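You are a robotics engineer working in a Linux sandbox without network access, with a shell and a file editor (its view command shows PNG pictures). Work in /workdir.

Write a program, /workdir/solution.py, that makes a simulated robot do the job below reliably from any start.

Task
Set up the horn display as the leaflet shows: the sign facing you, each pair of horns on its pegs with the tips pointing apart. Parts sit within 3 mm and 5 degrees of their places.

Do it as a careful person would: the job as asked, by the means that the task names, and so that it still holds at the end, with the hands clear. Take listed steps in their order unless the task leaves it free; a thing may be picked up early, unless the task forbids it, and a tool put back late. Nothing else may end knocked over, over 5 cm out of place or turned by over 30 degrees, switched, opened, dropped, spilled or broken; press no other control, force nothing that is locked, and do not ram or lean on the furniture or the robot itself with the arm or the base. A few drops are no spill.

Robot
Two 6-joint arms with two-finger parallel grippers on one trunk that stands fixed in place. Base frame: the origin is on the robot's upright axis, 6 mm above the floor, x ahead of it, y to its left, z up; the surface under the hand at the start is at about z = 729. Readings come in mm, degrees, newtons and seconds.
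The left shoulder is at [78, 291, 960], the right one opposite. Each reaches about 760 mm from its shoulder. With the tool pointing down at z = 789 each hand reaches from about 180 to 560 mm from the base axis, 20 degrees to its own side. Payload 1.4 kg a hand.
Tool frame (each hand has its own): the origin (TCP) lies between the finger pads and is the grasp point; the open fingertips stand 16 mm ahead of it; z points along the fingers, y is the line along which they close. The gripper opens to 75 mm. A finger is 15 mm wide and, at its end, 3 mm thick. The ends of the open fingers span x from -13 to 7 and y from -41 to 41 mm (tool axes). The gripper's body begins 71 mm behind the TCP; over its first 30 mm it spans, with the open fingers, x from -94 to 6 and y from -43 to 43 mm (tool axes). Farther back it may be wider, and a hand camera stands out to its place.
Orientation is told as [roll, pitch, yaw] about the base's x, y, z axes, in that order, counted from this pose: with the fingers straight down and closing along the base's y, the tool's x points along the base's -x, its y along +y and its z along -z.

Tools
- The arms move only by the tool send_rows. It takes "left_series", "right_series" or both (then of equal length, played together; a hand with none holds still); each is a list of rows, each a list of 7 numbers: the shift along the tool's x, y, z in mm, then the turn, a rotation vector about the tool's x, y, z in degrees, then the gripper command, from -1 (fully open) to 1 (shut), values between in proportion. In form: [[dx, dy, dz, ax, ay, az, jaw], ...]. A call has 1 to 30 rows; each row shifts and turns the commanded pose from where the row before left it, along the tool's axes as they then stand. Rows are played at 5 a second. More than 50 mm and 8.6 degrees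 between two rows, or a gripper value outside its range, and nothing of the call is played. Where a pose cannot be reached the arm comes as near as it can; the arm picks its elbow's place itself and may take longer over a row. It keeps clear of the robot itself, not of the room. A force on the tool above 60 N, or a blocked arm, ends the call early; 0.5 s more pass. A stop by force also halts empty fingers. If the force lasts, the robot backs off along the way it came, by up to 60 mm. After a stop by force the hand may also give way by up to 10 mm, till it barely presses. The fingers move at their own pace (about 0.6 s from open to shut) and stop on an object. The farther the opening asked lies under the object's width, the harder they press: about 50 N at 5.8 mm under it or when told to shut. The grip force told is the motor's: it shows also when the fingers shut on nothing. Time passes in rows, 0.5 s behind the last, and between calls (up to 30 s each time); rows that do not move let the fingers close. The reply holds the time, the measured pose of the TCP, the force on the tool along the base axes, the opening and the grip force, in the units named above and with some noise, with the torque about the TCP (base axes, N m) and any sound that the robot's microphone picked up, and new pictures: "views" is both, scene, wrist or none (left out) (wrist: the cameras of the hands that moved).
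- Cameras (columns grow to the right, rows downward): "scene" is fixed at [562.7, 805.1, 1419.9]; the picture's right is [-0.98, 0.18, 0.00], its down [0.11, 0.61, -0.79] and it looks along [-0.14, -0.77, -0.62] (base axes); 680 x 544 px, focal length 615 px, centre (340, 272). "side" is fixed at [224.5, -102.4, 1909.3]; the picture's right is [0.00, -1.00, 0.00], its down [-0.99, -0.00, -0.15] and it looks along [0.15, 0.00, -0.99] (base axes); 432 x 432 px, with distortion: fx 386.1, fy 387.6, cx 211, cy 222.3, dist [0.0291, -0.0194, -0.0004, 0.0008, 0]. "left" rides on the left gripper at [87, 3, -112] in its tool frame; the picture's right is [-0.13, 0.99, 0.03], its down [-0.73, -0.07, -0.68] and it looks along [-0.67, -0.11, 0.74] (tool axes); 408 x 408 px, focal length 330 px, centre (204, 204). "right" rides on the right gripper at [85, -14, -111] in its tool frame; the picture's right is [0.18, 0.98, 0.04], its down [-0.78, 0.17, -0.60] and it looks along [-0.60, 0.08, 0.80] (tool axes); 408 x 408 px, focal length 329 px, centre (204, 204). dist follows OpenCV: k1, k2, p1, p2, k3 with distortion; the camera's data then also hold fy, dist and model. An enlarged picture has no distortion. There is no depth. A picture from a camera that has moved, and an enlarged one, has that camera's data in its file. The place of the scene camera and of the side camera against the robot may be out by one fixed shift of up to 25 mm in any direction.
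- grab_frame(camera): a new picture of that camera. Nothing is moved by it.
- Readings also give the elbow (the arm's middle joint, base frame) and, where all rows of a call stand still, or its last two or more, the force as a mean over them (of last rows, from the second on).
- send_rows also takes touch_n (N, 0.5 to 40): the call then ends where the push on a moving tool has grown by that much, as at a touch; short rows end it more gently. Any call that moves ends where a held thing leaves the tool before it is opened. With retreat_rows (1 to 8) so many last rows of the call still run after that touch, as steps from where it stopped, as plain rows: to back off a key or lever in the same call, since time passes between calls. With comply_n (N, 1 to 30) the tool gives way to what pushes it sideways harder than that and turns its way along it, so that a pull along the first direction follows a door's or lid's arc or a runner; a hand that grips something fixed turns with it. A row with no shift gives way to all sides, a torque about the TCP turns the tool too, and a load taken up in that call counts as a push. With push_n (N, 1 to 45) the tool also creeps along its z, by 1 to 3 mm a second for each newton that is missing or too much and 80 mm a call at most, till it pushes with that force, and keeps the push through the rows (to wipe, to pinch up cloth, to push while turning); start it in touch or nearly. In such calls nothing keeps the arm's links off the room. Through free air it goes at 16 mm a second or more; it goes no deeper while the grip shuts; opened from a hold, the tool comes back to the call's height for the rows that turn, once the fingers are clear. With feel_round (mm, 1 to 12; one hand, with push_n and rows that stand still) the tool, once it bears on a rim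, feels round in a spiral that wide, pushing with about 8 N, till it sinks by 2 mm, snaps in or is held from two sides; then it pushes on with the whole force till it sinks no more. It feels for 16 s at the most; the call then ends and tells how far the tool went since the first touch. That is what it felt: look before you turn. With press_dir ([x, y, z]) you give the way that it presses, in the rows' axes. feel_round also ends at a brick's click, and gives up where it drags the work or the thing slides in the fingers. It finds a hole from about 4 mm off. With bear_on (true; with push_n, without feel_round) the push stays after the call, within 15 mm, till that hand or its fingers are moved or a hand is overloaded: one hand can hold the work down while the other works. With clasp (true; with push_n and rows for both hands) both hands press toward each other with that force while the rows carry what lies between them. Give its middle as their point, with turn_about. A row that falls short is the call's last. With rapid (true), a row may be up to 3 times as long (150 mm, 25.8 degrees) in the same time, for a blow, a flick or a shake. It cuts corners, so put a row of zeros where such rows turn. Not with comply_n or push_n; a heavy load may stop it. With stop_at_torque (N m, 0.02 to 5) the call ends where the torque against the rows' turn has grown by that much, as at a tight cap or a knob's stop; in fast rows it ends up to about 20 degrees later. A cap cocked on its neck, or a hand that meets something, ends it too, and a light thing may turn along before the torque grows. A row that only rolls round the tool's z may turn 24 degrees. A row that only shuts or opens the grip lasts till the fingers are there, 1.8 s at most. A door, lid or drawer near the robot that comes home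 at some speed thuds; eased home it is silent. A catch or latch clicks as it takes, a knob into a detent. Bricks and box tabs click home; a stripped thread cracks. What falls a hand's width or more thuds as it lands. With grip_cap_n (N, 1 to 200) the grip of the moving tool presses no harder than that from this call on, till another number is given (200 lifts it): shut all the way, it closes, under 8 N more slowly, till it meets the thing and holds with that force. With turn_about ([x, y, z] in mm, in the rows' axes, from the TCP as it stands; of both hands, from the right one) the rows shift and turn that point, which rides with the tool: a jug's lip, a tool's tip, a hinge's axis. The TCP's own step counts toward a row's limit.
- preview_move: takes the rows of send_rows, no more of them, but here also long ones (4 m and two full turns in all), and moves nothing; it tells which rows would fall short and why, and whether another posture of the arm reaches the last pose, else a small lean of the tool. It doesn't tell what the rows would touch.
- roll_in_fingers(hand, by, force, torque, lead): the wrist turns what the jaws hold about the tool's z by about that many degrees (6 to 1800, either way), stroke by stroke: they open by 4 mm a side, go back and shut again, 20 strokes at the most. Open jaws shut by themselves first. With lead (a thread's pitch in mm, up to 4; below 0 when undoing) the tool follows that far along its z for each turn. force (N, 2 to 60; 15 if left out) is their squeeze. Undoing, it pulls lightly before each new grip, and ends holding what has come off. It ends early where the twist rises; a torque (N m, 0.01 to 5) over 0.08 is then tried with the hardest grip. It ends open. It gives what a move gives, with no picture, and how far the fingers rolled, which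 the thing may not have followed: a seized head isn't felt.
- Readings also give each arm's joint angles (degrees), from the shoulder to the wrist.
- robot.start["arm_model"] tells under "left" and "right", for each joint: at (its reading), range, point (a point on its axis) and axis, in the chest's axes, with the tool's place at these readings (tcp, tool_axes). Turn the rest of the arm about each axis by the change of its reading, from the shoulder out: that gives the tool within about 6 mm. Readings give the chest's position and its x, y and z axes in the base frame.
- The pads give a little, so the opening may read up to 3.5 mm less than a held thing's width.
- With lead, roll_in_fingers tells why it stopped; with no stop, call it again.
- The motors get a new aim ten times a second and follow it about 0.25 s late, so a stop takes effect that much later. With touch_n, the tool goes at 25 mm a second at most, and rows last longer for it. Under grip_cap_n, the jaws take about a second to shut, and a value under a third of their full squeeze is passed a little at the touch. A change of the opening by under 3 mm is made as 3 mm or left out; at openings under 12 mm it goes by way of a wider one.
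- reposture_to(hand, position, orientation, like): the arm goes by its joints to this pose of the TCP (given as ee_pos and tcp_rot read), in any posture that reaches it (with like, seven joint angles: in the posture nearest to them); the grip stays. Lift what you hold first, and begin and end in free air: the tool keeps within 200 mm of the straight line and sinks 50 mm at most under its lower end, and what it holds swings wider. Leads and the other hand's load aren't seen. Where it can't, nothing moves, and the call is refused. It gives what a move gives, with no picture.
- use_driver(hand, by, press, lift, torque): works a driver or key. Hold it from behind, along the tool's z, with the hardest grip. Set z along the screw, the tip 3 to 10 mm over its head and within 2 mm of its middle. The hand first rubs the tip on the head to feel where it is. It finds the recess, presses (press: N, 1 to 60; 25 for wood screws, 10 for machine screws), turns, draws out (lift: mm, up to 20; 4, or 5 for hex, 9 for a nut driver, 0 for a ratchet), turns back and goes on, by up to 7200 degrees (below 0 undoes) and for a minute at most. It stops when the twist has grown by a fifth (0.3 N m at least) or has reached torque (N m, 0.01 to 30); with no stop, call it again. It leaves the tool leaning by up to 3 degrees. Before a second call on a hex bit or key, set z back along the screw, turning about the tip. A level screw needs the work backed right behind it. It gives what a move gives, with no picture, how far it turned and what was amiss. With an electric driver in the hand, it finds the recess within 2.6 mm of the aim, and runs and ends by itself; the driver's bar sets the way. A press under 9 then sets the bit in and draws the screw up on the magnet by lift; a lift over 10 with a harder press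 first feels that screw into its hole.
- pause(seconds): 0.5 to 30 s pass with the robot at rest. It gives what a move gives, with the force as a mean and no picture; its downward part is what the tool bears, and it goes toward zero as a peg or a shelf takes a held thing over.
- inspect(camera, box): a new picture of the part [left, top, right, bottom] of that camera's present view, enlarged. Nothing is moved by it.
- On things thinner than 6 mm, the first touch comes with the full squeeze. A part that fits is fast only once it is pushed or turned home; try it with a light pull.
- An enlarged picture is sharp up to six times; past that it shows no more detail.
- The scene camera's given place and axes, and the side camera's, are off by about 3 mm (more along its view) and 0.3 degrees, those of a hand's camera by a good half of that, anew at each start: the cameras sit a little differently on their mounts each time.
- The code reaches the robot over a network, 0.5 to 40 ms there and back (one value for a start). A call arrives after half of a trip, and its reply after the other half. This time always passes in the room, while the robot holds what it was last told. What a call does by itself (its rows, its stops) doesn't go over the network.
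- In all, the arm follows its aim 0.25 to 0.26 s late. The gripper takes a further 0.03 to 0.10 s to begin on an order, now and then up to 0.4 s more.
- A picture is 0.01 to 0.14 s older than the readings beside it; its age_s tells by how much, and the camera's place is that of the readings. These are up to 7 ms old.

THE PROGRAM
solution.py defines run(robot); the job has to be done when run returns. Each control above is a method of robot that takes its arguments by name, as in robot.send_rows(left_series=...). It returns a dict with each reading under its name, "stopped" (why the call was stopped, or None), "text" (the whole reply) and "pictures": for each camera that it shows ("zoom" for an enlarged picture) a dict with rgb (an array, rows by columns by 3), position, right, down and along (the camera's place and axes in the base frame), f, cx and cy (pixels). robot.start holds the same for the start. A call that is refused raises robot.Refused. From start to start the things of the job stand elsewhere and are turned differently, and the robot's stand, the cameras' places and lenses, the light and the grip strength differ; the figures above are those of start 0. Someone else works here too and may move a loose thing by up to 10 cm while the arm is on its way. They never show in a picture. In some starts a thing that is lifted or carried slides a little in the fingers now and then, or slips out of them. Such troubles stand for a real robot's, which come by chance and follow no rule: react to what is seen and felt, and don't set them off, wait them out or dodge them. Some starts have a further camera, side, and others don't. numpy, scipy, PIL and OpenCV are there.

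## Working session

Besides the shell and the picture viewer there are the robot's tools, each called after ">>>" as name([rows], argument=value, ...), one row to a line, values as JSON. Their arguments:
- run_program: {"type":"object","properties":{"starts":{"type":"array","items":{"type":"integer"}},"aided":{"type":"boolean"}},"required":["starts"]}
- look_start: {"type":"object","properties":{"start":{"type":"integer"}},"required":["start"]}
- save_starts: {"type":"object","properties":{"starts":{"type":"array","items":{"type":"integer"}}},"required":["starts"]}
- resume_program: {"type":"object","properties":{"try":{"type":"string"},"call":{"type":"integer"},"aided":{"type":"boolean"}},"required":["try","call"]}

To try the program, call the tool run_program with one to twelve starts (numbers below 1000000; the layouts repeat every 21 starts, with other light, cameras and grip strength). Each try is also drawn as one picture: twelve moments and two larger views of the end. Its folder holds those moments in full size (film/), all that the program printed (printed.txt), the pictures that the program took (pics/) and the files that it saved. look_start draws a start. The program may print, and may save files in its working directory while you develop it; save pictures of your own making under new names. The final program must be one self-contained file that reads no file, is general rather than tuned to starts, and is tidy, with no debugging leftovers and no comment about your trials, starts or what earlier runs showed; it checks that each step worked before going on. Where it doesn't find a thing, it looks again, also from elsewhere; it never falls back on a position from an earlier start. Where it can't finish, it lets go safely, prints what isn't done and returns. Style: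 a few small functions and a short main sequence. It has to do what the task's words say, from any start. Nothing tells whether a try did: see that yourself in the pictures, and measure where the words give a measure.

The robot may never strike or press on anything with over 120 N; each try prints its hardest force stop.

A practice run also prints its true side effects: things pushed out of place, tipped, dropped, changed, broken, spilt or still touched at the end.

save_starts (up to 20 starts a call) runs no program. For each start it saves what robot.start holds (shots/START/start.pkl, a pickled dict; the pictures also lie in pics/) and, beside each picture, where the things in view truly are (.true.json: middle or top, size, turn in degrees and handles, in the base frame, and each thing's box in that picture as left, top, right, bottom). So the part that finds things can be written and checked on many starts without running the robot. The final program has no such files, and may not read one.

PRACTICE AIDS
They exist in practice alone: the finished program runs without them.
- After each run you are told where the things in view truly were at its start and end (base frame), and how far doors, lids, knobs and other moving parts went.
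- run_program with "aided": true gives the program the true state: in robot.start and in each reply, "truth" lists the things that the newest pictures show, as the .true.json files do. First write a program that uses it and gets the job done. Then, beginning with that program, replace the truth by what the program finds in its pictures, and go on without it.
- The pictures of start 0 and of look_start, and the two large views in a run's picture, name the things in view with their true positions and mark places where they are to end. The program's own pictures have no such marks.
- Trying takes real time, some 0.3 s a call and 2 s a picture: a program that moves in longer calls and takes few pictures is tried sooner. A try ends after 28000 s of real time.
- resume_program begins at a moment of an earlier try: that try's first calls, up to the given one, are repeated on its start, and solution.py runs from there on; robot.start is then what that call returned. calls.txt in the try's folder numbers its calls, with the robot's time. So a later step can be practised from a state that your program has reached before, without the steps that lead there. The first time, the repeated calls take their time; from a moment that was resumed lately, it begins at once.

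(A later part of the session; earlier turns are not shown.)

```bash
cd /workdir && cat src/head.py src/geom.py src/kin.py src/shapes.py
```

```text
import collections
import functools
import itertools

import cv2
import numpy as np
from scipy import ndimage, optimize
from scipy.interpolate import CubicSpline
from scipy.spatial import ConvexHull
from scipy.spatial.transform import Rotation

# ---------------------------------------------------------------- geometry
X, Y, Z = np.eye(3)
DOWN = np.diag([-1.0, 1.0, -1.0])


def unit(v):
    v = np.asarray(v, float)
    return v / np.maximum(np.linalg.norm(v, axis=-1, keepdims=True), 1e-12)


def norm(v):
    return np.linalg.norm(v, axis=-1)


def rot(vector):
    """Rotation matrix (or matrices) of a rotation vector in degrees."""
    return Rotation.from_rotvec(np.asarray(vector, float), degrees=True).as_matrix()


def rotvec(R):
    return Rotation.from_matrix(R[..., :3, :3]).as_rotvec(degrees=True)


def pose(p=(0, 0, 0), R=np.eye(3)):
    p, R = np.asarray(p, float), np.asarray(R, float)
    T = np.zeros(np.broadcast_shapes(p.shape[:-1], R.shape[:-2]) + (4, 4))
    T[..., :3, :3], T[..., :3, 3], T[..., 3, 3] = R, p, 1
    return T


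def turn(vector):
    return pose(R=rot(vector))


def inv(T):
    R = np.swapaxes(T[..., :3, :3], -1, -2)
    return pose(-(R @ T[..., :3, 3:])[..., 0], R)


def apply(T, points):
    """Points (n, 3) carried by one pose or by each of many."""
    return np.asarray(points, float) @ np.swapaxes(T[..., :3, :3], -1, -2) + (
        T[:3, 3] if T.ndim == 2 else T[..., None, :3, 3])


def step(v):
    """The pose of a shift (mm) and a turn (degrees) given as six numbers."""
    return pose(v[..., :3], rot(v[..., 3:]))


def offset(A, B):
    """The six numbers that lead from pose A to pose B, in A's axes."""
    D = inv(A) @ B
    return np.concatenate([D[..., :3, 3], rotvec(D)], -1)


def between(A, B, t):
    return A @ step(np.multiply.outer(t, offset(A, B)))


def heading(T):
    return np.degrees(np.arctan2(T[..., 1, 0], T[..., 0, 0]))


def wrap(angle):
    return (angle + 180) % 360 - 180

# ---------------------------------------------------------------- kinematics
SHOULDER = {"left": np.array([60.0, 300.0, 960.0]), "right": np.array([60.0, -300.0, 960.0])}
LINKS = np.array([[0, 0, 0], [20, 0, 0], [0, 0, 264], [245, 0, 60], [0, 0, -74], [0, 0, 0.0]])
FLANGE = pose([-44, 0, -166.3], DOWN)
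AXES = (2, 1, 1, 1, 0, 2)
LOW = np.array([-148, -88, -70, -178, -88, -118.0])
HIGH = np.array([148, 118, 85, -2, 88, 118.0])


def joints_of(hand, reading):
    """Joint readings as turns about AXES, zero with the forearm level and the tool down."""
    q, sign = reading[hand + "_joint angles"], 1 if hand == "left" else -1
    return np.array([-sign * q[0], q[1], q[3] - 90, q[4] - 90, sign * (q[5] - 90), sign * q[6]])


def frames(hand, q):
    """The frames of the six links and of the tool, for one or many postures."""
    q = np.radians(q)
    T, out = pose(SHOULDER[hand]), []
    for j, axis in enumerate(AXES):
        a, b = (axis + 1) % 3, (axis + 2) % 3
        J = np.broadcast_to(pose(LINKS[j]), q.shape[:-1] + (4, 4)).copy()
        J[..., a, a] = J[..., b, b] = np.cos(q[..., j])
        J[..., b, a] = np.sin(q[..., j])
        J[..., a, b] = -J[..., b, a]
        T = T @ J
        out.append(T)
    return out + [T @ FLANGE]


def solve_arm(hand, T):
    """Joint angles for tool poses, and by how many mm the arm could still stretch."""
    F = T @ inv(FLANGE)
    w = F[..., :3, 3] - SHOULDER[hand]
    q1 = np.arctan2(w[..., 1], w[..., 0])
    out = np.stack([np.cos(q1), np.sin(q1), 0 * q1], -1)
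    across = np.stack([-np.sin(q1), np.cos(q1), 0 * q1], -1)
    up = F[..., :3, 2]
    side = np.einsum("...i,...ij->...j", across, F[..., :3, :3])
    pitch = np.arctan2((up * out).sum(-1), up[..., 2])
    q5, q6 = -np.arcsin(np.clip(side[..., 2], -1, 1)), np.arctan2(side[..., 0], side[..., 1])
    r = np.hypot(w[..., 0], w[..., 1]) - LINKS[1, 0] - LINKS[4, 2] * np.sin(pitch)
    h = w[..., 2] - LINKS[4, 2] * np.cos(pitch)
    upper, fore, d = norm(LINKS[2]), norm(LINKS[3]), np.hypot(r, h)
    bend = np.arccos(np.clip((d * d - upper ** 2 - fore ** 2) / (2 * upper * fore), -1, 1))
    q2 = np.arctan2(r, h) - np.arctan2(fore * np.sin(bend), upper + fore * np.cos(bend))
    q3 = bend - np.arctan2(LINKS[3, 0], LINKS[3, 2])
    q = np.degrees(np.stack([q1, q2, q3, pitch - q2 - q3, q5, q6], -1))
    return q, upper + fore - d

# ---------------------------------------------------------------- shapes
SPHERE = unit([p for p in itertools.product(np.arange(-3.5, 4), repeat=3) if max(map(abs, p)) > 3])


class Shape:
    """A rigid body: convex blocks, sharp edges (point, direction) and round bodies (rings)."""

    def __init__(self, blocks, edges=(), rings=(), rough=0.12):
        self.blocks = [np.asarray(b, float) for b in blocks]
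        self.edges = np.reshape(edges, (-1, 6))
        self.rings = np.reshape(rings, (-1, 8))
        self.corners, self.rough = np.vstack(self.blocks), rough
        self.middle = (self.corners.min(0) + self.corners.max(0)) / 2
        self.radius = norm(self.corners - self.middle).max()
        planes = [np.unique(ConvexHull(b).equations.round(4), axis=0) for b in self.blocks]
        most = max(map(len, planes))
        self.planes = np.array([np.resize(p, (most, 4)) for p in planes], np.float32)

    def __add__(self, other):
        return Shape(self.blocks + other.blocks, np.vstack([self.edges, other.edges]),
                     np.vstack([self.rings, other.rings]))

    def scaled(self, k):
        return Shape([b * k for b in self.blocks], self.edges * [k, k, k, 1, 1, 1],
                     self.rings * ([k] * 4 + [1] * 4), self.rough)

    def outline(self, eye):
        """Points and directions of the edges and of the round bodies' contours, seen from eye."""
        if not len(self.rings):
            return self.edges
        centre, radius, axis, slope = np.split(self.rings, [3, 4, 7], 1)
        sight = eye - centre
        u = unit(np.cross(axis, sight))
        v = np.cross(u, axis)
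        cos = (radius + (sight * axis).sum(1, keepdims=True) * slope) / (sight * v).sum(1, keepdims=True)
        found = [self.edges]
        for sign in (-1, 1):
            out = cos * v + sign * np.sqrt(np.maximum(1 - cos * cos, 0)) * u
            found.append(np.hstack([centre + radius * out, unit(axis + slope * out)])[abs(cos[:, 0]) < 1])
        return np.vstack(found)

    def hides(self, eye, points, grow):
        """Which points the body, grown by so many mm, hides from eye."""
        rays = points - eye
        along = np.clip(rays @ (self.middle - eye) / (rays * rays).sum(1), 0, 1)
        hidden = norm(eye + along[:, None] * rays - self.middle) < self.radius + 2 * abs(grow)
        if hidden.any():
            normals = self.planes[..., :3]
            gap = (grow - self.planes[..., 3] - normals @ eye).astype(np.float32)[..., None]
            rate = normals @ rays[hidden].T.astype(np.float32) + np.float32(1e-6)
            with np.errstate(divide="ignore", invalid="ignore"):
                t = gap / rate
            enter, leave = np.where(rate < 0, t, 0).max(1), np.where(rate >= 0, t, 1).min(1)
            hidden[hidden] = (np.maximum(enter, 0) < np.minimum(leave, 1)).any(0)
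        return hidden

    def distance(self, points):
        """A lower bound of the points' distance from the body, negative inside."""
        return (self.planes[..., :3] @ points.T.astype(np.float32) + self.planes[..., 3:]).max(1).min(0)

    def sketches(self):
        """A fixed number of visible outline points for each direction of SPHERE."""
        sketches = []
        for eye in self.middle + 500 * SPHERE:
            points = self.outline(eye)
            hidden = self.hides(eye, points[:, :3], -0.05)
            points = points[~hidden | hidden.all()]
            sketches.append(points[np.linspace(0, len(points) - 1, int(self.radius / 2) + 6).astype(int)])
        return np.array(sketches)

    def balls(self):
        """Balls (centre, radius) along the body's edges and through its inside."""
        grid = self.middle + box(*[np.arange(-160, 161, 20)] * 3)
        inside = np.column_stack([grid, -self.distance(grid)])
        edges = self.edges[::3, :4] * [1, 1, 1, 0]
        return np.vstack([edges, self.rings[4::3, :4], self.rings[-1:, :4], inside[inside[:, 3] > 0]])


def box(x, y, z):
    return np.array(list(itertools.product(x, y, z)), float)


def line(a, b, spacing=4.0):
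    a, b = np.asarray(a, float), np.asarray(b, float)
    n = int(max(2, min(norm(b - a) / spacing * 2, 6 * np.sqrt(norm(b - a)) / spacing)))
    return np.hstack([a + np.outer((np.arange(n) + 0.5) / n, b - a), np.tile(unit(b - a), (n, 1))])


def loop(corners, spacing=4.0):
    return np.vstack([line(a, b, spacing) for a, b in zip(corners, np.roll(corners, -1, 0))])


def prism(polygon, axis, low, high):
    """The edges of a polygon drawn out along an axis."""
    near, far = (np.insert(np.array(polygon, float), axis, level, 1) for level in (low, high))
    return np.vstack([loop(near), loop(far)] + [line(a, b) for a, b in zip(near, far)])


def rectangle(x, y):
    return [(x[0], y[0]), (x[1], y[0]), (x[1], y[1]), (x[0], y[1])]


def circle(centre, radius, n, axis=Z):
    angle = np.arange(n)[:, None] * 2 * np.pi / n
    u = unit(np.cross(Y, axis))
    out, along = np.cos(angle) * u + np.sin(angle) * Y, np.cos(angle) * Y - np.sin(angle) * u
    return np.hstack([centre + radius * out, along])


def tube(centres, radii):
    """Rings round a centre line: centre, radius, axis, taper."""
    run = np.gradient(centres, axis=0)
    return np.column_stack([centres, radii, unit(run), np.gradient(radii) / norm(run)])


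def span(middle, size):
    return middle - size / 2, middle + size / 2


# The kit's proportions in mm; the common scale of a kit is measured.
LENGTH, BASE_DEPTH, BASE_HEIGHT = 288.0, 187.9, 17.3
SLOT_X, SLOT_Y, SIDE_THICK = 26.0, 126.7, 8.6
ROW_X, STEP_Z, PEG_Y = (-68.9, -15.4, 38.3), (34.5, 77.7), (84.6, 34.5, -34.5, -84.6)
SHELF_WIDTH, SHELF_THICK, PEG_HEIGHT, PEG_RADIUS = 49.9, 8.6, 10.4, 2.7
NOTCH_X, NOTCH_Z, POST_TOP = 52.6, 121.1, 144.0
SIGN_THICK, SIGN_HEIGHT, SIGN_CUT = 5.75, 72.0, 9.3
MAT_DEPTH, MAT_THICK, PLAN_AT, PLAN_SCALE = 19.2, 10.6, (65.0, -125.0, 0.0), 0.475
HORN_HEIGHT = 64.7
HORN_LEAN = (0.0, 0.0, 0.77, 2.73, 5.83, 10.1, 15.66, 22.46)
HORN_GIRTH = (15.6, 14.87, 13.63, 11.79, 9.55, 6.88, 3.95, 0.65)


def pegs(x):
    rims = [circle((x, y, PEG_HEIGHT), PEG_RADIUS, 6) for y in PEG_Y]
    rings = [tube(np.array([(x, y, z) for z in (2.5, 5, 7.5)]), np.full(3, PEG_RADIUS)) for y in PEG_Y]
    return Shape([np.vstack([r[:, :3], r[:, :3] * [1, 1, 0]]) for r in rims], np.vstack(rims), np.vstack(rings))


def board(depth, thickness, hole_x, hole_width):
    """A level board with a hole near each end; its frame lies in its top."""
    x, y = span(0, depth), span(0, LENGTH)
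    holes = [loop(np.insert(rectangle(hole_x, span(side * SLOT_Y, hole_width)), 2, 0, 1)) for side in (-1, 1)]
    return Shape([box(x, y, (-thickness, 0))], np.vstack([prism(rectangle(x, y), 2, -thickness, 0)] + holes))


def side_shape():
    """The stepped side, post toward +x; its frame lies where its tenon begins."""
    y, end, post, riser, tenon = span(0, SIDE_THICK), 66.2, 39.2, -14.5, span(0, 67.2)
    notch, (low, high), tab = span(NOTCH_X, 6.5), STEP_Z, 9.2
    a, b = (span(x - SLOT_X, 23.0) for x in ROW_X[1:])
    turns = [(-end, 0), (tenon[0], -14.4), (tenon[1], 0), (end, POST_TOP), (notch[1], NOTCH_Z),
             (notch[0], POST_TOP), (post, high), (b[1], high + tab), (b[0], high), (riser, low),
             (a[1], low + tab), (a[0], low)]
    polygon = [p for (x, z), (_, before) in zip(turns, np.roll(turns, 1, 0)) for p in ((x, before), (x, z))]
    blocks = [(tenon, (-14.4, 5)), ((-end, end), (0, low)), ((riser, end), (0, high)), (a, (0, low + tab)),
              (b, (0, high + tab)), ((post, end), (0, NOTCH_Z)), ((post, notch[0]), (0, POST_TOP)),
              ((notch[1], end), (0, POST_TOP))]
    return Shape([box(x, y, z) for x, z in blocks], prism(polygon, 1, *y))


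def sign_shape():
    """The sign, lettering toward -x; its frame lies in the middle of its lower edge."""
    x, y = span(0, SIGN_THICK), span(0, LENGTH)
    cuts = [p for a, b in (span(-SLOT_Y, 10.6), span(SLOT_Y, 10.6))
            for p in ((a, 0), (a, SIGN_CUT), (b, SIGN_CUT), (b, 0))]
    polygon = [(y[0], 0)] + cuts + [(y[1], 0), (y[1], SIGN_HEIGHT), (y[0], SIGN_HEIGHT)]
    blocks = [box(x, y, (SIGN_CUT, SIGN_HEIGHT))] + [
        box(x, (polygon[i][0], polygon[i + 1][0]), (0, SIGN_HEIGHT)) for i in (0, 4, 8)]
    return Shape(blocks, prism(polygon, 0, *x))


def base_shape():
    return board(BASE_DEPTH, BASE_HEIGHT, span(SLOT_X, 68.0), 9.35) + pegs(ROW_X[0])


def shelf_shape():
    return board(SHELF_WIDTH, SHELF_THICK, span(0, 23.9), 9.35) + pegs(0)


def horn_line(t):
    """Centres and radii of the horn, from its foot (0) to its tip (1), which leans toward +x."""
    lean, girth = CubicSpline(np.linspace(0, 1, len(HORN_LEAN)), [HORN_LEAN, HORN_GIRTH], 1)(t)
    return np.column_stack([lean, 0 * t, HORN_HEIGHT * t]), girth


def horn_shape():
    rings = tube(*horn_line(np.linspace(0, 1, 37)))
    rings[0, 4:7] = Z
    hoops = [circle(r[:3], 0.96 * r[3] - 0.2, 10, r[4:7])[:, :3] for r in rings[::6]]
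    tip = [*(rings[-1, :3] + 0.3 * rings[-1, 4:7]), *Y]
    return Shape([np.vstack(pair) for pair in zip(hoops, hoops[1:])],
                 np.vstack([circle(np.zeros(3), rings[0, 3], 40), tip]), rings[1:], 0.3)


def mat_shape():
    x, y = span(0, 315), span(0, 806)
    return Shape([box(x, y, (-MAT_THICK, 0))], prism(rectangle(x, y), 2, -MAT_THICK, 0), rough=0.8)


def plan_shape():
    """The leaflet's drawing of the display from above, in the same axes as the display."""
    x, y = span(0, BASE_DEPTH), span(0, LENGTH)
    horns = [circle((row, peg, 0), HORN_GIRTH[0], 8) for row in ROW_X for peg in PEG_Y]
    outline = loop(np.insert(rectangle(x, y), 2, 0, 1), 2)
    return Shape([box(x, y, (-2, 0))], np.vstack([outline] + horns), rough=0.6).scaled(PLAN_SCALE)


def leaflet_shape():
    """The leaflet, +x up its face from the middle of its foot."""
    x, y = (0, 298), span(0, 418)
    outline = loop(np.insert(rectangle(x, y), 2, 0, 1), 3)
    return Shape([box(x, y, (-6, 0))], np.vstack([outline, plan_shape().edges + [*PLAN_AT, 0, 0, 0]]), rough=0.6)


def kit_shape(kind, scale):
    makers = {"base": base_shape, "side": side_shape, "shelf": shelf_shape, "sign": sign_shape, "horn": horn_shape}
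    return makers[kind]().scaled(scale)


class Frame:
    """Something with a pose, given in its parent's frame or else in the robot's."""

    def __init__(self, T, shape=None, parent=None, kind=""):
        self.T, self.shape, self.parent, self.kind, self.colour = T, shape, parent, kind, ""

    @property
    def world(self):
        return self.parent.world @ self.T if self.parent else self.T

    @property
    def middle(self):
        return apply(self.world, self.shape.middle)

    @property
    def corners(self):
        return apply(self.world, self.shape.corners)

    def rides_on(self, other):
        return self is other or bool(self.parent and self.parent.rides_on(other))

    def attach(self, parent):
        self.T, self.parent = inv(parent.world) @ self.world if parent else self.world, parent
```

```bash
cd /workdir && cat src/vision.py src/hand.py src/arm.py
```

```text
# ---------------------------------------------------------------- measuring in pictures
def camera_pose(picture):
    u, _, v = np.linalg.svd(np.array([picture["right"], picture["down"], picture["along"]]).T)
    return pose(picture["position"], u @ v)


class View:
    """One picture, the frame of its camera, and the robot's parts that may hide things in it."""

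    def __init__(self, picture, camera, screens=()):
        self.rgb, self.camera, self.screens = picture["rgb"], camera, list(screens)
        self.f, self.centre = picture["f"], np.array([picture["cx"], picture["cy"]]) - 0.5
        self.size = np.array(self.rgb.shape[1::-1])

    @property
    def eye(self):
        return self.camera.world[:3, 3]

    def project(self, points):
        v = apply(inv(self.camera.world), points)
        return v[..., :2] / np.maximum(v[..., 2:], 1e-3) * self.f + self.centre

    def rays(self, pixels):
        v = (np.asarray(pixels) - self.centre) / self.f
        return np.concatenate([v, np.ones_like(v[..., :1])], -1) @ self.camera.world[:3, :3].T

    def window(self, points):
        """The box round the points that is worth enlarging: six times at most, all without points."""
        low, high = 0 * self.size, self.size
        if points is not None:
            pixels = np.clip(self.project(points), 0, self.size)
            half = self.size * np.clip((np.ptp(pixels, axis=0) / self.size).max() + 0.06, 1 / 6, 1) / 2
            middle = np.clip((pixels.min(0) + pixels.max(0)) / 2, half, self.size - half)
            low, high = middle - half, middle + half
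        return [round(float(edge)) for edge in (*low, *high)]

    def sees(self, points, things, own=None):
        """Which points lie in the picture with nothing before them."""
        pixels, eye = self.project(points), self.eye
        seen = ((pixels > 2) & (pixels < self.size - 3)).all(1)
        for thing in self.screens + list(things):
            back = inv(thing.world)
            grow = -0.05 if thing is own else 2.0 if thing in self.screens else 0.3
            seen[seen] = ~thing.shape.hides(apply(back, eye), apply(back, points[seen]), grow)
        return seen

    def sample(self, pixels, image=None):
        flat = np.clip(pixels, -9, 9999).astype(np.float32).reshape(-1, 2)
        grid = np.resize(flat, (len(flat) // 1000 + 1, 1000, 2))
        image = self.rgb if image is None else image
        out = cv2.remap(image, grid, None, cv2.INTER_LINEAR, borderMode=cv2.BORDER_REPLICATE)
        return out.reshape((-1,) + image.shape[2:])[:len(flat)].reshape(pixels.shape[:-1] + image.shape[2:])


CONTRAST = np.array([[0.33, 0.33, 0.33], [1.0, -1.0, 0.0], [0.5, 0.5, -1.0]], np.float32).T


def edge_peaks(view, pixels, normals, per_mm, reach, keep=5):
    """Offsets and strengths (0 to 1) of the clearest edges along each normal."""
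    stride = max(1.0, reach / 40)
    offsets = np.arange(-int(reach / stride) - 3, int(reach / stride) + 4) * stride
    along = normals[:, ::-1] * [1, -1] * np.clip(0.6 * per_mm, 1, 2)[:, None]
    taps = pixels[:, None] + offsets[:, None] * normals[:, None]
    profile = sum(view.sample(taps + along[:, None] * d).astype(np.float32) for d in range(-2, 3)) / 5
    slope = norm(ndimage.gaussian_filter1d(np.log(profile + 25) @ CONTRAST, 0.9, axis=1, order=1))
    before, mid, after = slope[:, 1:-3], slope[:, 2:-2], slope[:, 3:-1]
    peak = np.where((mid > before) & (mid >= after), mid, 0)
    place = offsets[2:-2] + stride * 0.5 * (after - before) / np.maximum(2 * mid - before - after, 1e-6)
    peak[peak < 0.4 * ndimage.maximum_filter1d(peak, 7, axis=1)] = 0
    best = np.argsort(-peak, 1)[:, :keep]
    peak = np.take_along_axis(peak, best, 1) ** 2
    noise = max(0.006, 2.5 * np.median(slope)) ** 2
    return np.where(peak > 0, np.take_along_axis(place, best, 1), 0), peak / (peak + noise)


def edge_terms(view, thing, scene, free, wide, slack):
    """For the thing's visible edge points: how they shift with the free frames, and edges nearby."""
    W, C = thing.world, view.camera.world
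    local = thing.shape.outline(apply(inv(W), view.eye))
    points = apply(W, local[:, :3])
    seen = view.sees(points, scene if thing in scene else [thing, *scene], thing)
    seen &= norm(np.cross(unit(points - view.eye), local[:, 3:] @ W[:3, :3].T)) > 0.2
    if not seen.any():
        return None
    points = points[seen]
    pixels = view.project(points)
    normals = unit(view.project(points + 0.1 * local[seen, 3:] @ W[:3, :3].T) - pixels)[:, ::-1] * [1, -1]
    per_mm = view.f / ((points - view.eye) @ C[:3, 2])
    pull = np.column_stack([normals, -(normals * (pixels - view.centre)).sum(1) / view.f])
    pull = per_mm[:, None] * pull @ C[:3, :3].T
    columns = []
    for frame, sigma in free.items():
        F = frame.world
        force = pull @ F[:3, :3] * (thing.rides_on(frame) - view.camera.rides_on(frame))
        columns.append(np.hstack([force, np.radians(np.cross(apply(inv(F), points), force))]) * sigma)
    J = np.hstack(columns)
    reach = min(5 + wide * np.percentile(norm(J), 90), 120)
    return (J, *edge_peaks(view, pixels, normals, per_mm, reach), np.hypot(0.5, max(thing.shape.rough, slack) * per_mm))


def best_guess(J, places, strengths, noise, guesses, moved, widths):
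    """Draw each guess to the nearest edges; returns the best, how firm it is, and how well each point then fits."""
    J, places, strengths, noise = (a.astype(np.float32) for a in (J, places.T, strengths.T, noise))
    for width in widths:
        spread = 1.5 * noise + np.float32(width) * norm(J)
        miss = (places[:, None] - guesses.astype(np.float32) @ J.T) / spread
        match = strengths[:, None] * np.exp(-0.5 * np.minimum(miss * miss, 30))
        total = match.sum(0) + 1e-9
        weight = total / (total + 0.3) / spread ** 2 / 2
        aim = (match * places[:, None]).sum(0) / total
        firmness = J.T * weight[:, None] @ J
        guesses = np.linalg.solve(firmness + np.eye(J.shape[1]), ((weight * aim) @ J - moved)[..., None])[..., 0]
    met = match.max(0)
    best = np.argmax(met.sum(1) - ((guesses + moved) ** 2).sum(1))
    return guesses[best], firmness[best], met[best]


def wide_guess(terms, tries, random):
    guesses = random.normal(size=(tries, terms[0].shape[1])) * (np.arange(tries) > 0)[:, None]
    return best_guess(*terms, guesses, 0, (0.5, 0.3, 0.2, 0.1, 0.05, 0.02, 0))


def guess_in_turn(groups, tries, random):
    """Match one thing in one picture after the other, each within the room that the earlier ones leave."""
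    size = groups[0][0].shape[1]
    mean, room = np.zeros(size), np.eye(size)
    for J, places, *others in sorted(groups, key=lambda group: -len(group[0]) * random.uniform(1, 3)):
        guess, firmness, met = wide_guess((J @ room, places - (J @ mean)[:, None], *others), tries, random)
        if met.sum() > 0.35 * len(met) + 3:
            gains, ways = np.linalg.eigh(firmness)
            mean, room = mean + room @ guess, room @ ways / np.sqrt(1 + abs(gains) / 20)
    return mean


def fit(views, things, free, scene=(), tries=24, slack=0.0):
    """Move the free frames, each within about its six sigmas, till the things' edges meet the pictures'.

    Returns for each thing the share of its visible edge points that were met, and their number.
    """
    start, random = {frame: frame.T for frame in free}, np.random.default_rng(0)
    moved = np.zeros(6 * len(free))
    for wide, widths in ((2.5, (0.04, 0.02, 0)), (0.3, (0.04, 0.02, 0.01, 0)), (0, (0, 0, 0))):
        found = [(i, edge_terms(view, thing, scene, free, wide, slack))
                 for view in views for i, thing in enumerate(things)]
        groups = [group for _, group in found if group]
        if not groups:
            return np.zeros((len(things), 2))
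        terms, guesses = [np.concatenate(column) for column in zip(*groups)], [0 * moved]
        if wide > 1:
            guesses = [wide_guess(terms, tries, random)[0]]
            guesses += [guess_in_turn(groups, tries, random) for _ in range(3 * (len(free) > 1 < tries))]
        guess, _, met = best_guess(*terms, np.array(guesses), moved, widths)
        moved += guess
        for (frame, sigma), change in zip(free.items(), moved.reshape(-1, 6)):
            frame.T = start[frame] @ step(change * sigma)
    owner = np.concatenate([np.full(len(group[0]), i) for i, group in found if group])
    count = np.bincount(owner, minlength=len(things))
    return np.column_stack([np.bincount(owner, met, len(things)) / np.maximum(count, 1), count])


def loose(mm, degrees):
    return np.array([mm] * 3 + [degrees] * 3, float)



# ---------------------------------------------------------------- searching in pictures
def edge_maps(view, scene, level, spread):
    """For eight directions of an edge: how much more clearly than usual one runs near each pixel.

    Pixels where the level is hidden by the scene tell nothing, nor does the picture's rim.
    """
    image = cv2.GaussianBlur(np.log(view.rgb + np.float32(25)) @ CONTRAST, (0, 0), 0.9)
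    dy, dx = np.gradient(image, axis=(0, 1))
    xx, xy, yy = (np.einsum("ijk,ijk->ij", a, b) for a, b in ((dx, dx), (dx, dy), (dy, dy)))
    power, angle = xx + yy, np.arctan2(2 * xy, xx - yy)
    strength = power / (power + 7 * np.exp(cv2.blur(np.log(power + 2e-6), (41, 41))))
    strength *= power > 0.6 * cv2.dilate(power, np.ones((3, 3)))
    pixels = np.stack(np.meshgrid(*(np.arange(3, size, 6) for size in view.size)), -1)
    rays = view.rays(pixels.reshape(-1, 2))
    depths = (level - view.eye[2]) / np.minimum(rays[:, 2], -0.05)
    free = view.sees(view.eye + rays * depths[:, None], scene) & (depths < 3.5 * view.f)
    free = cv2.resize(free.reshape(pixels.shape[:2]).astype(np.float32), tuple(view.size))
    free[[0, -1]] = free[:, [0, -1]] = 0
    wide = int(np.clip(round(spread * view.f / np.median(depths)), 1, 12))
    maps = []
    for direction in np.arange(8, dtype=np.float32) * np.float32(np.pi / 4):
        near = strength * np.maximum(np.cos(angle - direction), 0) ** 3
        near = cv2.blur(cv2.dilate(near, np.ones((wide | 1,) * 2)), (wide + 1 | 1,) * 2)
        maps.append((120 * free * (near - cv2.blur(near, (10 * wide + 11,) * 2))).astype(np.int8))
    return np.array(maps), free > 0.5


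def score_tile(view, maps, free, shape, stances, spots):
    """For each stance at each of some close spots: how much of its outline meets edges, and is in sight."""
    T = inv(view.camera.world) @ pose(spots.mean(0)) @ stances
    local = shape.sketches[np.argmax(unit(inv(T)[:, :3, 3] - shape.middle) @ SPHERE.T, 1)]
    points = apply(T, local[..., :3])
    across = np.cross(points, local[..., 3:] @ np.swapaxes(T[:, :3, :3], 1, 2))
    direction = np.round(np.arctan2(across[..., 1], across[..., 0]) * 8 / np.pi).astype(np.int32) % 8
    shifts = ((spots - spots.mean(0)) @ view.camera.world[:3, :3]).astype(np.float32)
    x, y, z = (points[..., i, None].astype(np.float32) + shifts[:, i] for i in range(3))
    gain = np.float32(view.f) / np.maximum(z, 1)
    column, row = (np.clip(v * gain + np.float32(c + 0.5), 0, int(n) - 1).astype(np.int32)
                   for v, c, n in zip((x, y), view.centre, view.size))
    pixels = row * free.shape[1] + column
    hits = maps.take(direction[..., None] * free.size + pixels).sum(1, dtype=np.int16) / 120
    return np.array([hits, free.take(pixels).sum(1, dtype=np.int16)]) / pixels.shape[1]


def search(views, shape, stances, tiles, scene=(), spread=4.0, most=8, variants=1):
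    """Poses at which the pictures seem to show the shape, the likeliest first."""
    height = apply(stances, [shape.middle])[:, 0, 2].mean() + 8
    totals = np.zeros((len(tiles), 2, len(stances), tiles.shape[1]), np.float16)
    for view in views:
        maps, free = edge_maps(view, scene, tiles[..., 2].mean() + height, spread)
        in_sight = view.sample(view.project(tiles + height * Z), free.view(np.uint8)).mean(1) > 0.15
        for i in np.flatnonzero(in_sight | (len(views) == 1)):
            totals[i] += score_tile(view, maps, free, shape, stances, tiles[i])
    found = []
    vacant = clearance(np.insert(tiles + 8 * Z, 3, 8, 2)[:, :, None], scene, 1.0) > 0
    for spots, (met, seen), allowed in zip(tiles, totals, vacant):
        scores = met / (seen + 2) * allowed
        for i in np.argsort(-scores.max(1))[:variants]:
            found.append((scores[i].max(), pose(spots[scores[i].argmax()]) @ stances[i]))
    return [T for _, T in sorted(found, key=lambda pair: -pair[0])[:most]]


def tiling(frame, x, y, pitch):
    """Spots so far apart over a rectangle in a frame, in square tiles of nine by nine."""
    side = 9 * pitch
    axes = [(a + b) / 2 + (np.arange(n) - (n - 1) / 2) * side for a, b in (x, y) for n in [int((b - a) / side) + 1]]
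    spots = box(*axes, [0])[:, None] + pitch * box(range(-4, 5), range(-4, 5), [0])
    return apply(frame, spots)


def spun(stances, headings):
    """Each stance turned about the vertical to each heading."""
    return (turn(np.outer(headings, Z))[:, None] @ np.reshape(stances, (-1, 4, 4))).reshape(-1, 4, 4)

# ---------------------------------------------------------------- the robot's own body
# Levels of a finger along the tool's z: its back edge (x), its inner and its outer face (y).
FINGER = np.array([(13.7, -4.2, 0, 2.9), (0, -19.2, 0.6, 5.3), (-15, -31.6, 1.3, 8.3), (-34, -48.2, 2.3, 16.7),
                   (-44, -68, 2.8, 22), (-54, -94, 3.3, 26), (-72, -94, 3.5, 27)], float)
FINGER_FRONT, FULL_OPEN = 6.5, 75.0
LIMBS = {1: Shape([box((-40, 40), (-42, 42), (0, 300))]), 2: Shape([box((-30, 280), (-42, 42), (20, 95))]),
         3: Shape([box((-35, 100), (-40, 40), (-108, 30))])}
LIMB_BALLS = {1: [(0, 0, z, 55) for z in (150, 210, 270)], 2: [(x, 0, 58, 52) for x in (45, 95, 145, 195, 245)],
              3: [(0, 0, -74, 46), (70, 0, -74, 46), (60, 0, -25, 46)]}
CAMERA_BODY = Shape([box((-13, 13), (-13, 13), (-24, -3))])


@functools.lru_cache(maxsize=None)
def hand_shape(opening):
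    blocks, edges = [box((-94, 9), (-46, 46), (-92, -62)), box((-74, -14), (-28, 28), (-200, -90))], []
    for side in (-1, 1):
        levels = [box((back, FINGER_FRONT), side * (opening / 2 + np.array(faces)), [z]) for z, back, *faces in FINGER]
        blocks += [np.vstack(pair) for pair in zip(levels, levels[1:])]
        edges += [line(a[i], b[i], 2) for a, b in zip(levels[:3], levels[1:]) for i in (0, 3)]
        edges += [line(*levels[0][pair], 2) for pair in ([0, 2], [2, 3])]
    return Shape(blocks, np.vstack(edges), rough=0.3)


def hand_balls(lens):
    """Balls that fill the shut hand: centre, radius, and the way each goes as the jaws open."""
    balls = [(x, y, -77, 21, 0) for x in (-78, -55, -30, -8) for y in (-30, 0, 30)]
    balls += [(-44, 0, z, 36, 0) for z in (-110, -140)] + [(*lens + (6, 0, -7), 22, 0)]
    balls += [(x, lens[1] / 2, -120, 12, 0) for x in (0, 20, 40, 60)]
    for z in (14.4, 9, 3, -4, -12, -21, -32, -44, -57):
        back, inner, outer = (np.interp(-z, -FINGER[:, 0], column) for column in FINGER.T[1:])
        radius = (outer - inner) / 2 + 0.02 * (16 - z)
        for x in np.linspace(back + radius - 2, FINGER_FRONT - radius, int((9 - back) / (4 + radius)) + 1):
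            balls += [(x, side * (inner + radius), z, radius, side) for side in (-1, 1)]
    return np.array(balls, float)


def carried(T, balls):
    """Balls (centre, radius) carried by one pose or by each of many."""
    centres = apply(T, balls[..., :3])
    return np.concatenate([centres, np.broadcast_to(balls[..., 3:4], centres.shape[:-1] + (1,))], -1)


def clearance(balls, obstacles, far=30.0):
    """The least gap, up to far, between each group of balls and the obstacles."""
    flat = balls.reshape(-1, 4).astype(np.float32)
    centres, radii = flat[:, :3].copy(), flat[:, 3].copy()
    squares, gaps = (centres * centres).sum(1), np.full(len(flat), far)
    for obstacle in obstacles:
        W, shape = obstacle.world, obstacle.shape
        middle = apply(W, shape.middle).astype(np.float32)
        near = np.flatnonzero(squares - centres @ (2 * middle) + middle @ middle < (radii + float(shape.radius + far)) ** 2)
        for part in np.array_split(near, len(near) // 4000 + 1) if len(near) else ():
            gaps[part] = np.minimum(gaps[part], shape.distance(apply(inv(W), centres[part])) - radii[part])
    return gaps.reshape(balls.shape[:-1]).min(-1)

# ---------------------------------------------------------------- one arm
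# How far an arm may differ from its readings: joint zeros, sag, the tool's seat, the shoulder's seat.
FLAW_SIZES = np.array([[2.5] * 6, [0, 0.06, 0.15, 0.4, 0.7, 0], [3, 3, 3, 0.4, 0.4, 0.4], [5, 4, 4, 0.4, 0.6, 0.3]])


def joint_errors(q, flaws):
    a = np.radians(q)
    pitch = a[..., 1:4].sum(-1)
    wrist = -np.sin(pitch) * (1 + 0.7 * np.cos(a[..., 4]))
    elbow = wrist + 5.5 * np.cos(a[..., 1] + a[..., 2] - 0.25)
    loads = [0 * pitch, elbow + 9 * np.sin(a[..., 1]), elbow, wrist, -0.75 * np.sin(a[..., 4]) * np.cos(pitch), 0 * pitch]
    return flaws[0] + flaws[1] * np.stack(loads, -1)


def shoulder_error(hand, flaws):
    return pose(SHOULDER[hand]) @ step(flaws[3]) @ pose(-SHOULDER[hand])


def true_frames(hand, q, flaws):
    seat = shoulder_error(hand, flaws)
    *links, tool = (seat @ T for T in frames(hand, q + joint_errors(q, flaws)))
    return links + [tool @ step(flaws[2])]


class Arm:
    """An arm with its readings, its measured flaws, its camera and what it holds."""

    def __init__(self, robot, hand):
        self.robot, self.hand, self.held, self.jaw = robot, hand, None, FULL_OPEN
        self.flaws, self.bias = np.zeros((4, 6)), np.eye(4)
        self.read(robot.start)
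        self.aim = self.sensed
        self.mount = self.told_mount = inv(self.sensed) @ camera_pose(robot.start["pictures"][hand])
        self.hand_balls = hand_balls(self.mount[:3, 3])
        self.rest = np.array([20.0 if hand == "left" else -20.0, -18, 8, -5, 0, 0])

    def read(self, reply):
        turned = Rotation.from_euler("xyz", reply[self.hand + "_tcp_rot"], degrees=True).as_matrix()
        self.posture, self.opening = joints_of(self.hand, reply), reply[self.hand + "_grip_width"]
        self.sense(pose(reply[self.hand + "_ee_pos"], turned @ DOWN))

    def sense(self, sensed):
        """Renew the tool's frame from a reading of its pose."""
        self.sensed = sensed
        self.modelled = self.corrected(sensed, self.posture, self.flaws)
        self.tool = Frame(self.modelled @ self.bias, hand_shape(round(self.opening)))
        if self.held:
            self.held.parent = self.tool

    def corrected(self, sensed, q, flaws):
        return sensed @ inv(frames(self.hand, q)[-1]) @ true_frames(self.hand, q, flaws)[-1]

    def reach(self, T):
        """The joint readings at which the tool truly has these poses, and the room to the limits."""
        true, room = solve_arm(self.hand, inv(shoulder_error(self.hand, self.flaws)) @ T
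                               @ inv(step(self.flaws[2]) @ self.bias))
        q = true - joint_errors(true - joint_errors(true, self.flaws), self.flaws)
        return q, np.minimum(room, np.minimum(q - LOW, HIGH - q).min(-1))

    def parts(self, q=None, opening=FULL_OPEN):
        """The arm's bodies, where they are now or in another posture."""
        links = true_frames(self.hand, self.posture if q is None else q, self.flaws)
        tool = self.tool if q is None else Frame(links[-1], hand_shape(round(opening)))
        return [tool, Frame(self.mount, CAMERA_BODY, tool)] + [Frame(links[j], shape) for j, shape in LIMBS.items()]

    def opened(self, opening):
        return self.hand_balls[:, :4] + np.multiply.outer(opening / 2, np.outer(self.hand_balls[:, 4], (0, 1, 0, 0)))

    def balls(self, q, opening, load=None):
        """Balls that fill the arm and its load in each posture."""
        links = true_frames(self.hand, q, self.flaws)
        tool = links[-1] @ self.bias
        groups = [carried(tool, self.opened(np.minimum(opening, FULL_OPEN)))]
        groups += [carried(links[j], np.array(balls, float)) for j, balls in LIMB_BALLS.items()]
        return np.concatenate(groups + ([carried(tool @ load.T, load.shape.balls)] if load else []), -2)

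    def send(self, steps, **options):
        """Play steps of the tool; tells why they were stopped, if so."""
        rows = [[*map(float, row), float(1 - 2 * self.jaw / FULL_OPEN)] for row in steps]
        for first in range(0, len(rows), 30):
            reply = self.robot.send_rows(**{self.hand + "_series": rows[first:first + 30]}, **options)
            self.read(reply)
            self.aim = functools.reduce(np.matmul, step(steps[first:first + 30]), self.aim)
            if reply["stopped"] or "out of reach" in reply["text"]:
                self.aim = self.sensed
                log('STOP', reply["stopped"], reply["text"][-400:])
                return reply["stopped"] or "out of reach"
        return None

    def follow(self, postures, paces):
        """Go through closely spaced postures, at so many mm a row."""
        poses = frames(self.hand, postures)[-1]
        moves = offset(poses[:-1], poses[1:])
        rows = np.max([norm(moves[:, :3]) / paces[1:], norm(moves[:, 3:]) / np.minimum(paces[1:] / 3, 7.6),
                       abs(np.diff(postures, axis=0)).max(1) / 11], 0)
        clock = np.concatenate([[0], np.cumsum(rows + 1e-6)])
        ticks = np.linspace(0, clock[-1], int(clock[-1]) + 2)
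        poses = frames(self.hand, np.column_stack([np.interp(ticks, clock, q) for q in postures.T]))[-1]
        poses = poses @ step(np.linspace(offset(poses[0], self.aim), 0, len(poses)))
        return self.send(offset(poses[:-1], poses[1:]))

    def slide(self, T, pace=15.0, **options):
        """Go straight to a pose nearby, at so many mm a row."""
        here, there = frames(self.hand, self.reach(np.array([self.tool.T, T]))[0])[-1]
        move = offset(here, there)
        rows = int(max(norm(move[:3]) / pace, norm(move[3:]) / min(pace / 3, 8))) + 1
        poses = between(here, there, np.linspace(0, 1, rows + 1))
        return self.send(offset(poses[:-1], poses[1:]), **options)

    def set_jaw(self, opening, **options):
        self.jaw = min(opening, FULL_OPEN)
        self.send(np.zeros((1, 6)), **options)
```

```bash
cd /workdir && cat src/cell.py src/calib.py
```

```text
# ---------------------------------------------------------------- the workplace
class Trouble(Exception):
    """A step did not work out."""


class Cell:
    """The robot and all that is known about its surroundings."""

    def __init__(self, robot):
        self.robot, self.random = robot, np.random.default_rng(1)
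        self.arms = [Arm(robot, hand) for hand in SHOULDER]
        self.cameras = {name: camera_pose(picture) for name, picture in robot.start["pictures"].items()
                        if name not in SHOULDER}
        stand = Shape([box((-300, 115), (-420, 420), (0, 905)), box((-140, 20), (-45, 45), (0, 2000))])
        self.fixtures = [Frame(np.eye(4), stand)]
        self.unknown = [Frame(np.eye(4), Shape([box((0, 1200), (-1200, 1200), (0, 925)),
                                                box((640, 1200), (-1200, 1200), (0, 1010))]))]
        self.things, self.mounted, self.base, self.mat, self.scale = [], [], None, None, 1.0
        self.bare_spots = np.zeros((0, 3))

    def other(self, arm):
        return self.arms[arm is self.arms[0]]

    def nearer_arm(self, point):
        return min(self.arms, key=lambda arm: norm(point - SHOULDER[arm.hand]))

    def shape(self, kind):
        return kit_shape(kind, round(self.scale, 4))

    def grounded(self, points):
        """The points let down onto the mat or the bench beside it."""
        on_mat = self.mat.shape.distance(apply(inv(self.mat.world), points.reshape(-1, 3)) * [1, 1, 0] - Z) < 0
        levels = self.mat.world[2, 3] - MAT_THICK * self.scale * ~on_mat
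        return points * [1, 1, 0] + levels.reshape(points.shape[:-1] + (1,)) * Z

    def others(self, thing):
        return [other for other in self.things if other is not thing]

    def obstacles(self, thing=None):
        return self.others(thing) + self.fixtures + self.unknown

    def blank_view(self, source):
        """What an arm's camera, or a fixed one of this name, would now have before it."""
        fixed = source in self.cameras
        camera = Frame(self.cameras[source]) if fixed else Frame(source.mount, parent=source.tool)
        return View(self.robot.start["pictures"][source if fixed else source.hand], camera,
                    [part for arm in self.arms for part in arm.parts()])

    def view(self, source, points=None):
        """A new picture, enlarged round the points if there are any."""
        fixed, window = source in self.cameras, self.blank_view(source).window(points)
        picture = self.robot.inspect(camera=source if fixed else source.hand, box=window)["pictures"]["zoom"]
        if not fixed:
            source.sense(camera_pose(picture) @ inv(source.told_mount))
        blank = self.blank_view(source)
        return View(picture, blank.camera, blank.screens)


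class Router:
    """Finds a way between two postures that keeps the arm and its load clear of everything."""

    LEVERS = np.array([9, 9, 7, 5, 4, 4])

    def __init__(self, cell, arm, goal):
        self.arm, self.random, self.ends = arm, cell.random, np.array([arm.posture, goal])
        self.obstacles = cell.obstacles(arm.held) + cell.other(arm).parts()
        self.end_balls = arm.balls(self.ends, arm.opening, arm.held)
        self.end_gaps = clearance(self.end_balls[:, :, None], self.obstacles)

    def leg(self, a, b):
        """Closely spaced postures from a to b, their gaps, and how many in a row are wide enough."""
        postures = np.linspace(a, b, int(norm((b - a) * self.LEVERS) / 14) + 3)
        balls = self.arm.balls(postures, self.arm.opening, self.arm.held)
        gaps = clearance(balls[:, :, None], self.obstacles)
        floor = np.minimum(self.end_gaps - 1, 1)[:, None]
        needed = np.minimum((floor + 0.08 * norm(balls - self.end_balls[:, None])).min(0), 18)
        return postures, gaps.min(1), np.append((gaps >= needed).all(1), False).argmin()

    def is_free(self, a, b):
        postures, _, free = self.leg(a, b)
        return free == len(postures)

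    def branch(self, path):
        """The path with one more free leg, mostly upward and toward the shoulder."""
        T = true_frames(self.arm.hand, path[-1], self.arm.flaws)[-1] @ self.arm.bias
        ways = [Z, Z, -T[:3, 2], unit(SHOULDER[self.arm.hand] - T[:3, 3])]
        shift = unit(self.random.random(4) ** 2 @ ways + self.random.normal(0, 0.15, 3)) * self.random.uniform(30, 200)
        q, room = self.arm.reach(pose(shift) @ T)
        if room < 2 or self.random.random() < 0.25:
            q = path[-1] + self.random.random(6) * (self.arm.rest - path[-1]) + self.random.normal(0, 10, 6)
        postures, _, free = self.leg(path[-1], np.clip(q, LOW + 2, HIGH - 2))
        return path + [postures[free - 1]] if free > 2 else path

    def find(self):
        trees = [[[end]] for end in self.ends]
        for attempt in range(600):
            tree, facing = trees[attempt % 2], trees[1 - attempt % 2]
            if attempt:
                tree.append(self.branch(tree[int(len(tree) * self.random.random() ** 2)]))
            nearest = min(facing, key=lambda path: norm((path[-1] - tree[-1][-1]) * self.LEVERS))
            for path in (nearest, facing[-1]):
                if self.is_free(tree[-1][-1], path[-1]):
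                    return self.shortened((tree[-1] + path[::-1])[::-1 if attempt % 2 else 1])
        raise Trouble("no free way was found for the arm")

    def shortened(self, stops):
        legs, at = [], 0
        while at < len(stops) - 1:
            to = next(i for i in range(len(stops) - 1, at, -1) if i == at + 1 or self.is_free(stops[at], stops[i]))
            legs.append(self.leg(stops[at], stops[to])[:2])
            at = to
        return map(np.concatenate, zip(*legs))


def travel(cell, arm, goal):
    """Take the arm to a posture, slowly where it is near things."""
    if abs(goal - arm.posture).max() > 0.7:
        postures, gaps = Router(cell, arm, goal).find()
        stopped = arm.follow(postures, np.clip(1.6 * ndimage.minimum_filter1d(gaps, 5), 14, 46))
        if stopped:
            raise Trouble(f"the {arm.hand} arm was stopped: {stopped}")


def rest(cell, arm):
    travel(cell, arm, arm.rest)


def face(cell, arm, points, distance, earlier=(), facing=Z):
    """Turn the arm's camera on the points, otherwise than in earlier views; tells whether it could."""
    centre, count, random = points.mean(0), 4000, cell.random
    R = rot(random.uniform(-70, 70, (count, 3)) * [1, 1, 0]) @ rot(np.outer(random.uniform(0, 360, count), Z)) @ DOWN
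    stretch = 1 + 0.8 * random.random(count) ** 2
    aims = apply(arm.mount, np.outer(distance * stretch, unit([0, -0.2, 1])))
    T = pose(centre, R) @ pose(-aims)
    postures, room = arm.reach(T)
    cameras = T @ arm.mount
    sights, novelty = unit(cameras[:, :3, 3] - centre), np.full(count, 2.0)
    for view in earlier:
        novelty = np.minimum(novelty, np.minimum(2 * norm(sights - unit(view.eye - centre)), 1)
                             + np.minimum(norm(cameras[:, :3, 0] - view.camera.world[:3, 0]), 1))
    merit = 0.5 * novelty + np.minimum(sights @ facing, 0.8) - 0.6 * stretch - norm(postures - arm.posture) / 900
    order = np.flatnonzero(room > 6)[np.argsort(-merit[room > 6])][:400]
    obstacles = cell.obstacles(arm.held) + cell.other(arm).parts()
    if len(order):
        order = order[clearance(arm.balls(postures[order], arm.opening, arm.held), obstacles) > 25][:30]
    view = cell.blank_view(arm)
    for i in order:
        tool = Frame(T[i], arm.tool.shape)
        view.camera.parent, view.screens = tool, [tool] + obstacles[-5:]
        merit[i] += view.sees(points, cell.things).mean()
    if len(order):
        travel(cell, arm, postures[order[merit[order].argmax()]])
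    return len(order) > 0

# ---------------------------------------------------------------- calibrating on the base
def best_fit(views, shape, guesses, sigma, scene=()):
    """The best of some guessed poses after fitting, with the share of its edges that were met."""
    trials = [Frame(T, shape) for T in guesses]
    marks = [fit(views, [trial], {trial: sigma}, scene)[0] for trial in trials]
    shares = [share * count / (count + 10) for share, count in marks]
    return (trials[np.argmax(shares)].T, max(shares)) if trials else (None, 0.0)


def find_base(cell):
    """The base's rough pose, from the fixed cameras or else from the hands'."""
    shape, bench = base_shape(), pose((500, 0, 760))
    tiles, stances = tiling(bench, (-160, 160), (-340, 340), 8), spun(np.eye(4), range(-28, 29, 4))
    spots = [None] * len(cell.cameras) + [(0, y, 0) for y in (100, -100, 250, -250, 0, 0)]
    found = []
    for source, spot in zip(list(cell.cameras) + cell.arms * 3, spots):
        if spot is None or face(cell, source, apply(bench, [spot]), 480):
            views = [cell.view(source, None if spot else tiles.reshape(-1, 3))]
            found.append(best_fit(views, shape, search(views, shape, stances, tiles, spread=9), (8, 8, 20, 1, 1, 2)))
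            if found[-1][1] > 0.55:
                break
            if spot:
                rest(cell, source)
    T, share = max(found, key=lambda pair: pair[1])
    if share < 0.3:
        raise Trouble("the base was not found")
    cell.base = Frame(pose(T[:3, 3], rot(Z * heading(T))), shape, kind="base")
    cell.things, cell.mounted = [cell.base], [cell.base]


def apparent_base(cell, view):
    """Where the base seems to be to a camera whose own pose is only roughly known."""
    base = cell.base
    stances, tiles = spun(pose(R=base.T[:3, :3]), range(-9, 10, 3)), tiling(base.T, (-60, 60), (-60, 60), 5)
    guesses = [base.T] + search([view], base.shape, stances, tiles, spread=8, most=3)
    return best_fit([view], base.shape, guesses, (6, 6, 12, 3, 3, 2), cell.things[1:])[0]


class Sighting:
    """A hand camera's view with the arm's readings, and the directions in which it saw landmarks."""

    def __init__(self, cell, arm):
        self.view, self.arm = cell.view(arm), arm
        self.sensed, self.posture, self.marks = arm.sensed, arm.posture, {}

    def measure(self, cell, thing, guess):
        seen, view = Frame(guess, thing.shape), self.view
        others = [other for other in cell.things if other is not thing]
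        share, count = fit([view], [seen], {seen: loose(3, 0.5)}, others, 12)[0]
        points = thing.shape.outline(apply(inv(seen.T), view.eye))[:, :3]
        self.marks.pop(thing, None)
        if share > 0.42 and count > 0.3 * len(points):
            points = points[view.sees(apply(seen.T, points), others)]
            points = points[np.linspace(0, len(points) - 1, 12).astype(int)]
            self.marks[thing] = points / cell.scale, unit(apply(inv(view.camera.world) @ seen.T, points))


def adjust(cell, sightings):
    """Find the arms' flaws, the things' poses and the kit's scale that best explain the sightings."""
    poses = np.array([thing.T for thing in cell.things])
    data = [[np.array(column) for column in zip(*[(s.sensed, s.posture, cell.things.index(thing), *marks)
                                                  for s in sightings if s.arm is arm for thing, marks in s.marks.items()])]
            for arm in cell.arms]

    def unpack(x):
        moves = x[49:].reshape(-1, 4)
        moved = pose(poses[:, :3, 3] + 50 * moves[:, :3], rot(10 * moves[:, 3:] * Z) @ poses[:, :3, :3])
        return x[:48].reshape(2, 4, 6) * FLAW_SIZES, 1 + 0.04 * x[48], moved

    def misses(x):
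        (flaws, scale, moved), found = unpack(x), [x]
        for arm, own, columns in zip(cell.arms, flaws, data):
            if columns:
                sensed, postures, which, landmarks, rays = columns
                seen = apply(inv(arm.corrected(sensed, postures, own) @ arm.mount) @ moved[which], landmarks * scale)
                miss = (seen - rays * norm(seen)[..., None]).reshape(len(seen), -1) / 1.2
                found.append((miss / (1 + norm(miss)[:, None] ** 2 / 9) ** 0.35).ravel())
        return np.concatenate(found)

    known = np.r_[np.ravel([arm.flaws / np.maximum(FLAW_SIZES, 1e-9) for arm in cell.arms]), (cell.scale - 1) / 0.04]
    flaws, cell.scale, moved = unpack(optimize.least_squares(misses, np.r_[known, np.zeros(4 * len(poses))], max_nfev=12, ftol=1e-3).x)
    for thing, T in zip(cell.things, moved):
        thing.T, thing.shape = T, cell.shape(thing.kind)
    for arm, own in zip(cell.arms, flaws):
        arm.flaws = own
        arm.sense(arm.sensed)
    for s in sightings:
        s.view.camera.parent.T = s.arm.corrected(s.sensed, s.posture, s.arm.flaws)


def refine(cell, sightings):
    """Measure every known thing anew in every sighting, and adjust to that."""
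    for sighting, thing in itertools.product(sightings, cell.things):
        sighting.measure(cell, thing, thing.T)
    adjust(cell, sightings)


def calibrate_mount(arm, pictures):
    """Where the hand's camera truly sits, from the edges of the open fingers."""
    camera = Frame(arm.told_mount)
    fit([View(picture, camera) for picture in pictures], [Frame(np.eye(4), hand_shape(FULL_OPEN))],
        {camera: (2, 2, 3, 0.2, 0.2, 0.2)})
    arm.mount = camera.T


def calibrate_fixed_camera(cell, name):
    """Where a fixed camera truly is among the known things; it is given up if they can't be made out."""
    views = [cell.view(name, thing.corners) for thing in cell.things[:6]]
    pivot = Frame(cell.base.T)
    camera = Frame(inv(apparent_base(cell, cell.view(name, cell.base.middle + 250 * SPHERE))) @ cell.cameras[name], parent=pivot)
    for view in views:
        view.camera = camera
    for sigma in (loose(4, 1), loose(1.5, 0.3)):
        marks = fit(views, cell.things, {pivot: sigma}, cell.things, 12)
    cell.cameras[name] = camera.world
    if marks.prod(1).sum() < 0.3 * marks[:, 1].sum() + 20:
        del cell.cameras[name]


def calibrate(cell):
    """Look at the base from many sides with each hand, and learn from that how the arms err."""
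    sightings = []
    for arm in cell.arms:
        arm.set_jaw(FULL_OPEN)
        calibrate_mount(arm, [cell.robot.grab_frame(camera=arm.hand)["pictures"][arm.hand]])
        rest(cell, arm)
    find_base(cell)
    for arm in cell.arms:
        rest(cell, cell.other(arm))
        own = []
        for _ in range(12):
            points = apply(cell.base.T, cell.base.shape.edges[::8, :3] * [1, 1, 0] + Z)
            if sum(bool(s.marks) for s in own) < 8 and face(cell, arm, points, 340, [s.view for s in own]):
                own.append(Sighting(cell, arm))
                own[-1].measure(cell, cell.base, apparent_base(cell, own[-1].view))
                if len(own) % 3 == 0:
                    adjust(cell, sightings + own)
        if sum(bool(s.marks) for s in own) < 4:
            raise Trouble(f"the {arm.hand} hand's camera could not make out the base")
        sightings += own
    adjust(cell, sightings)
    refine(cell, sightings)
    return sightings
```

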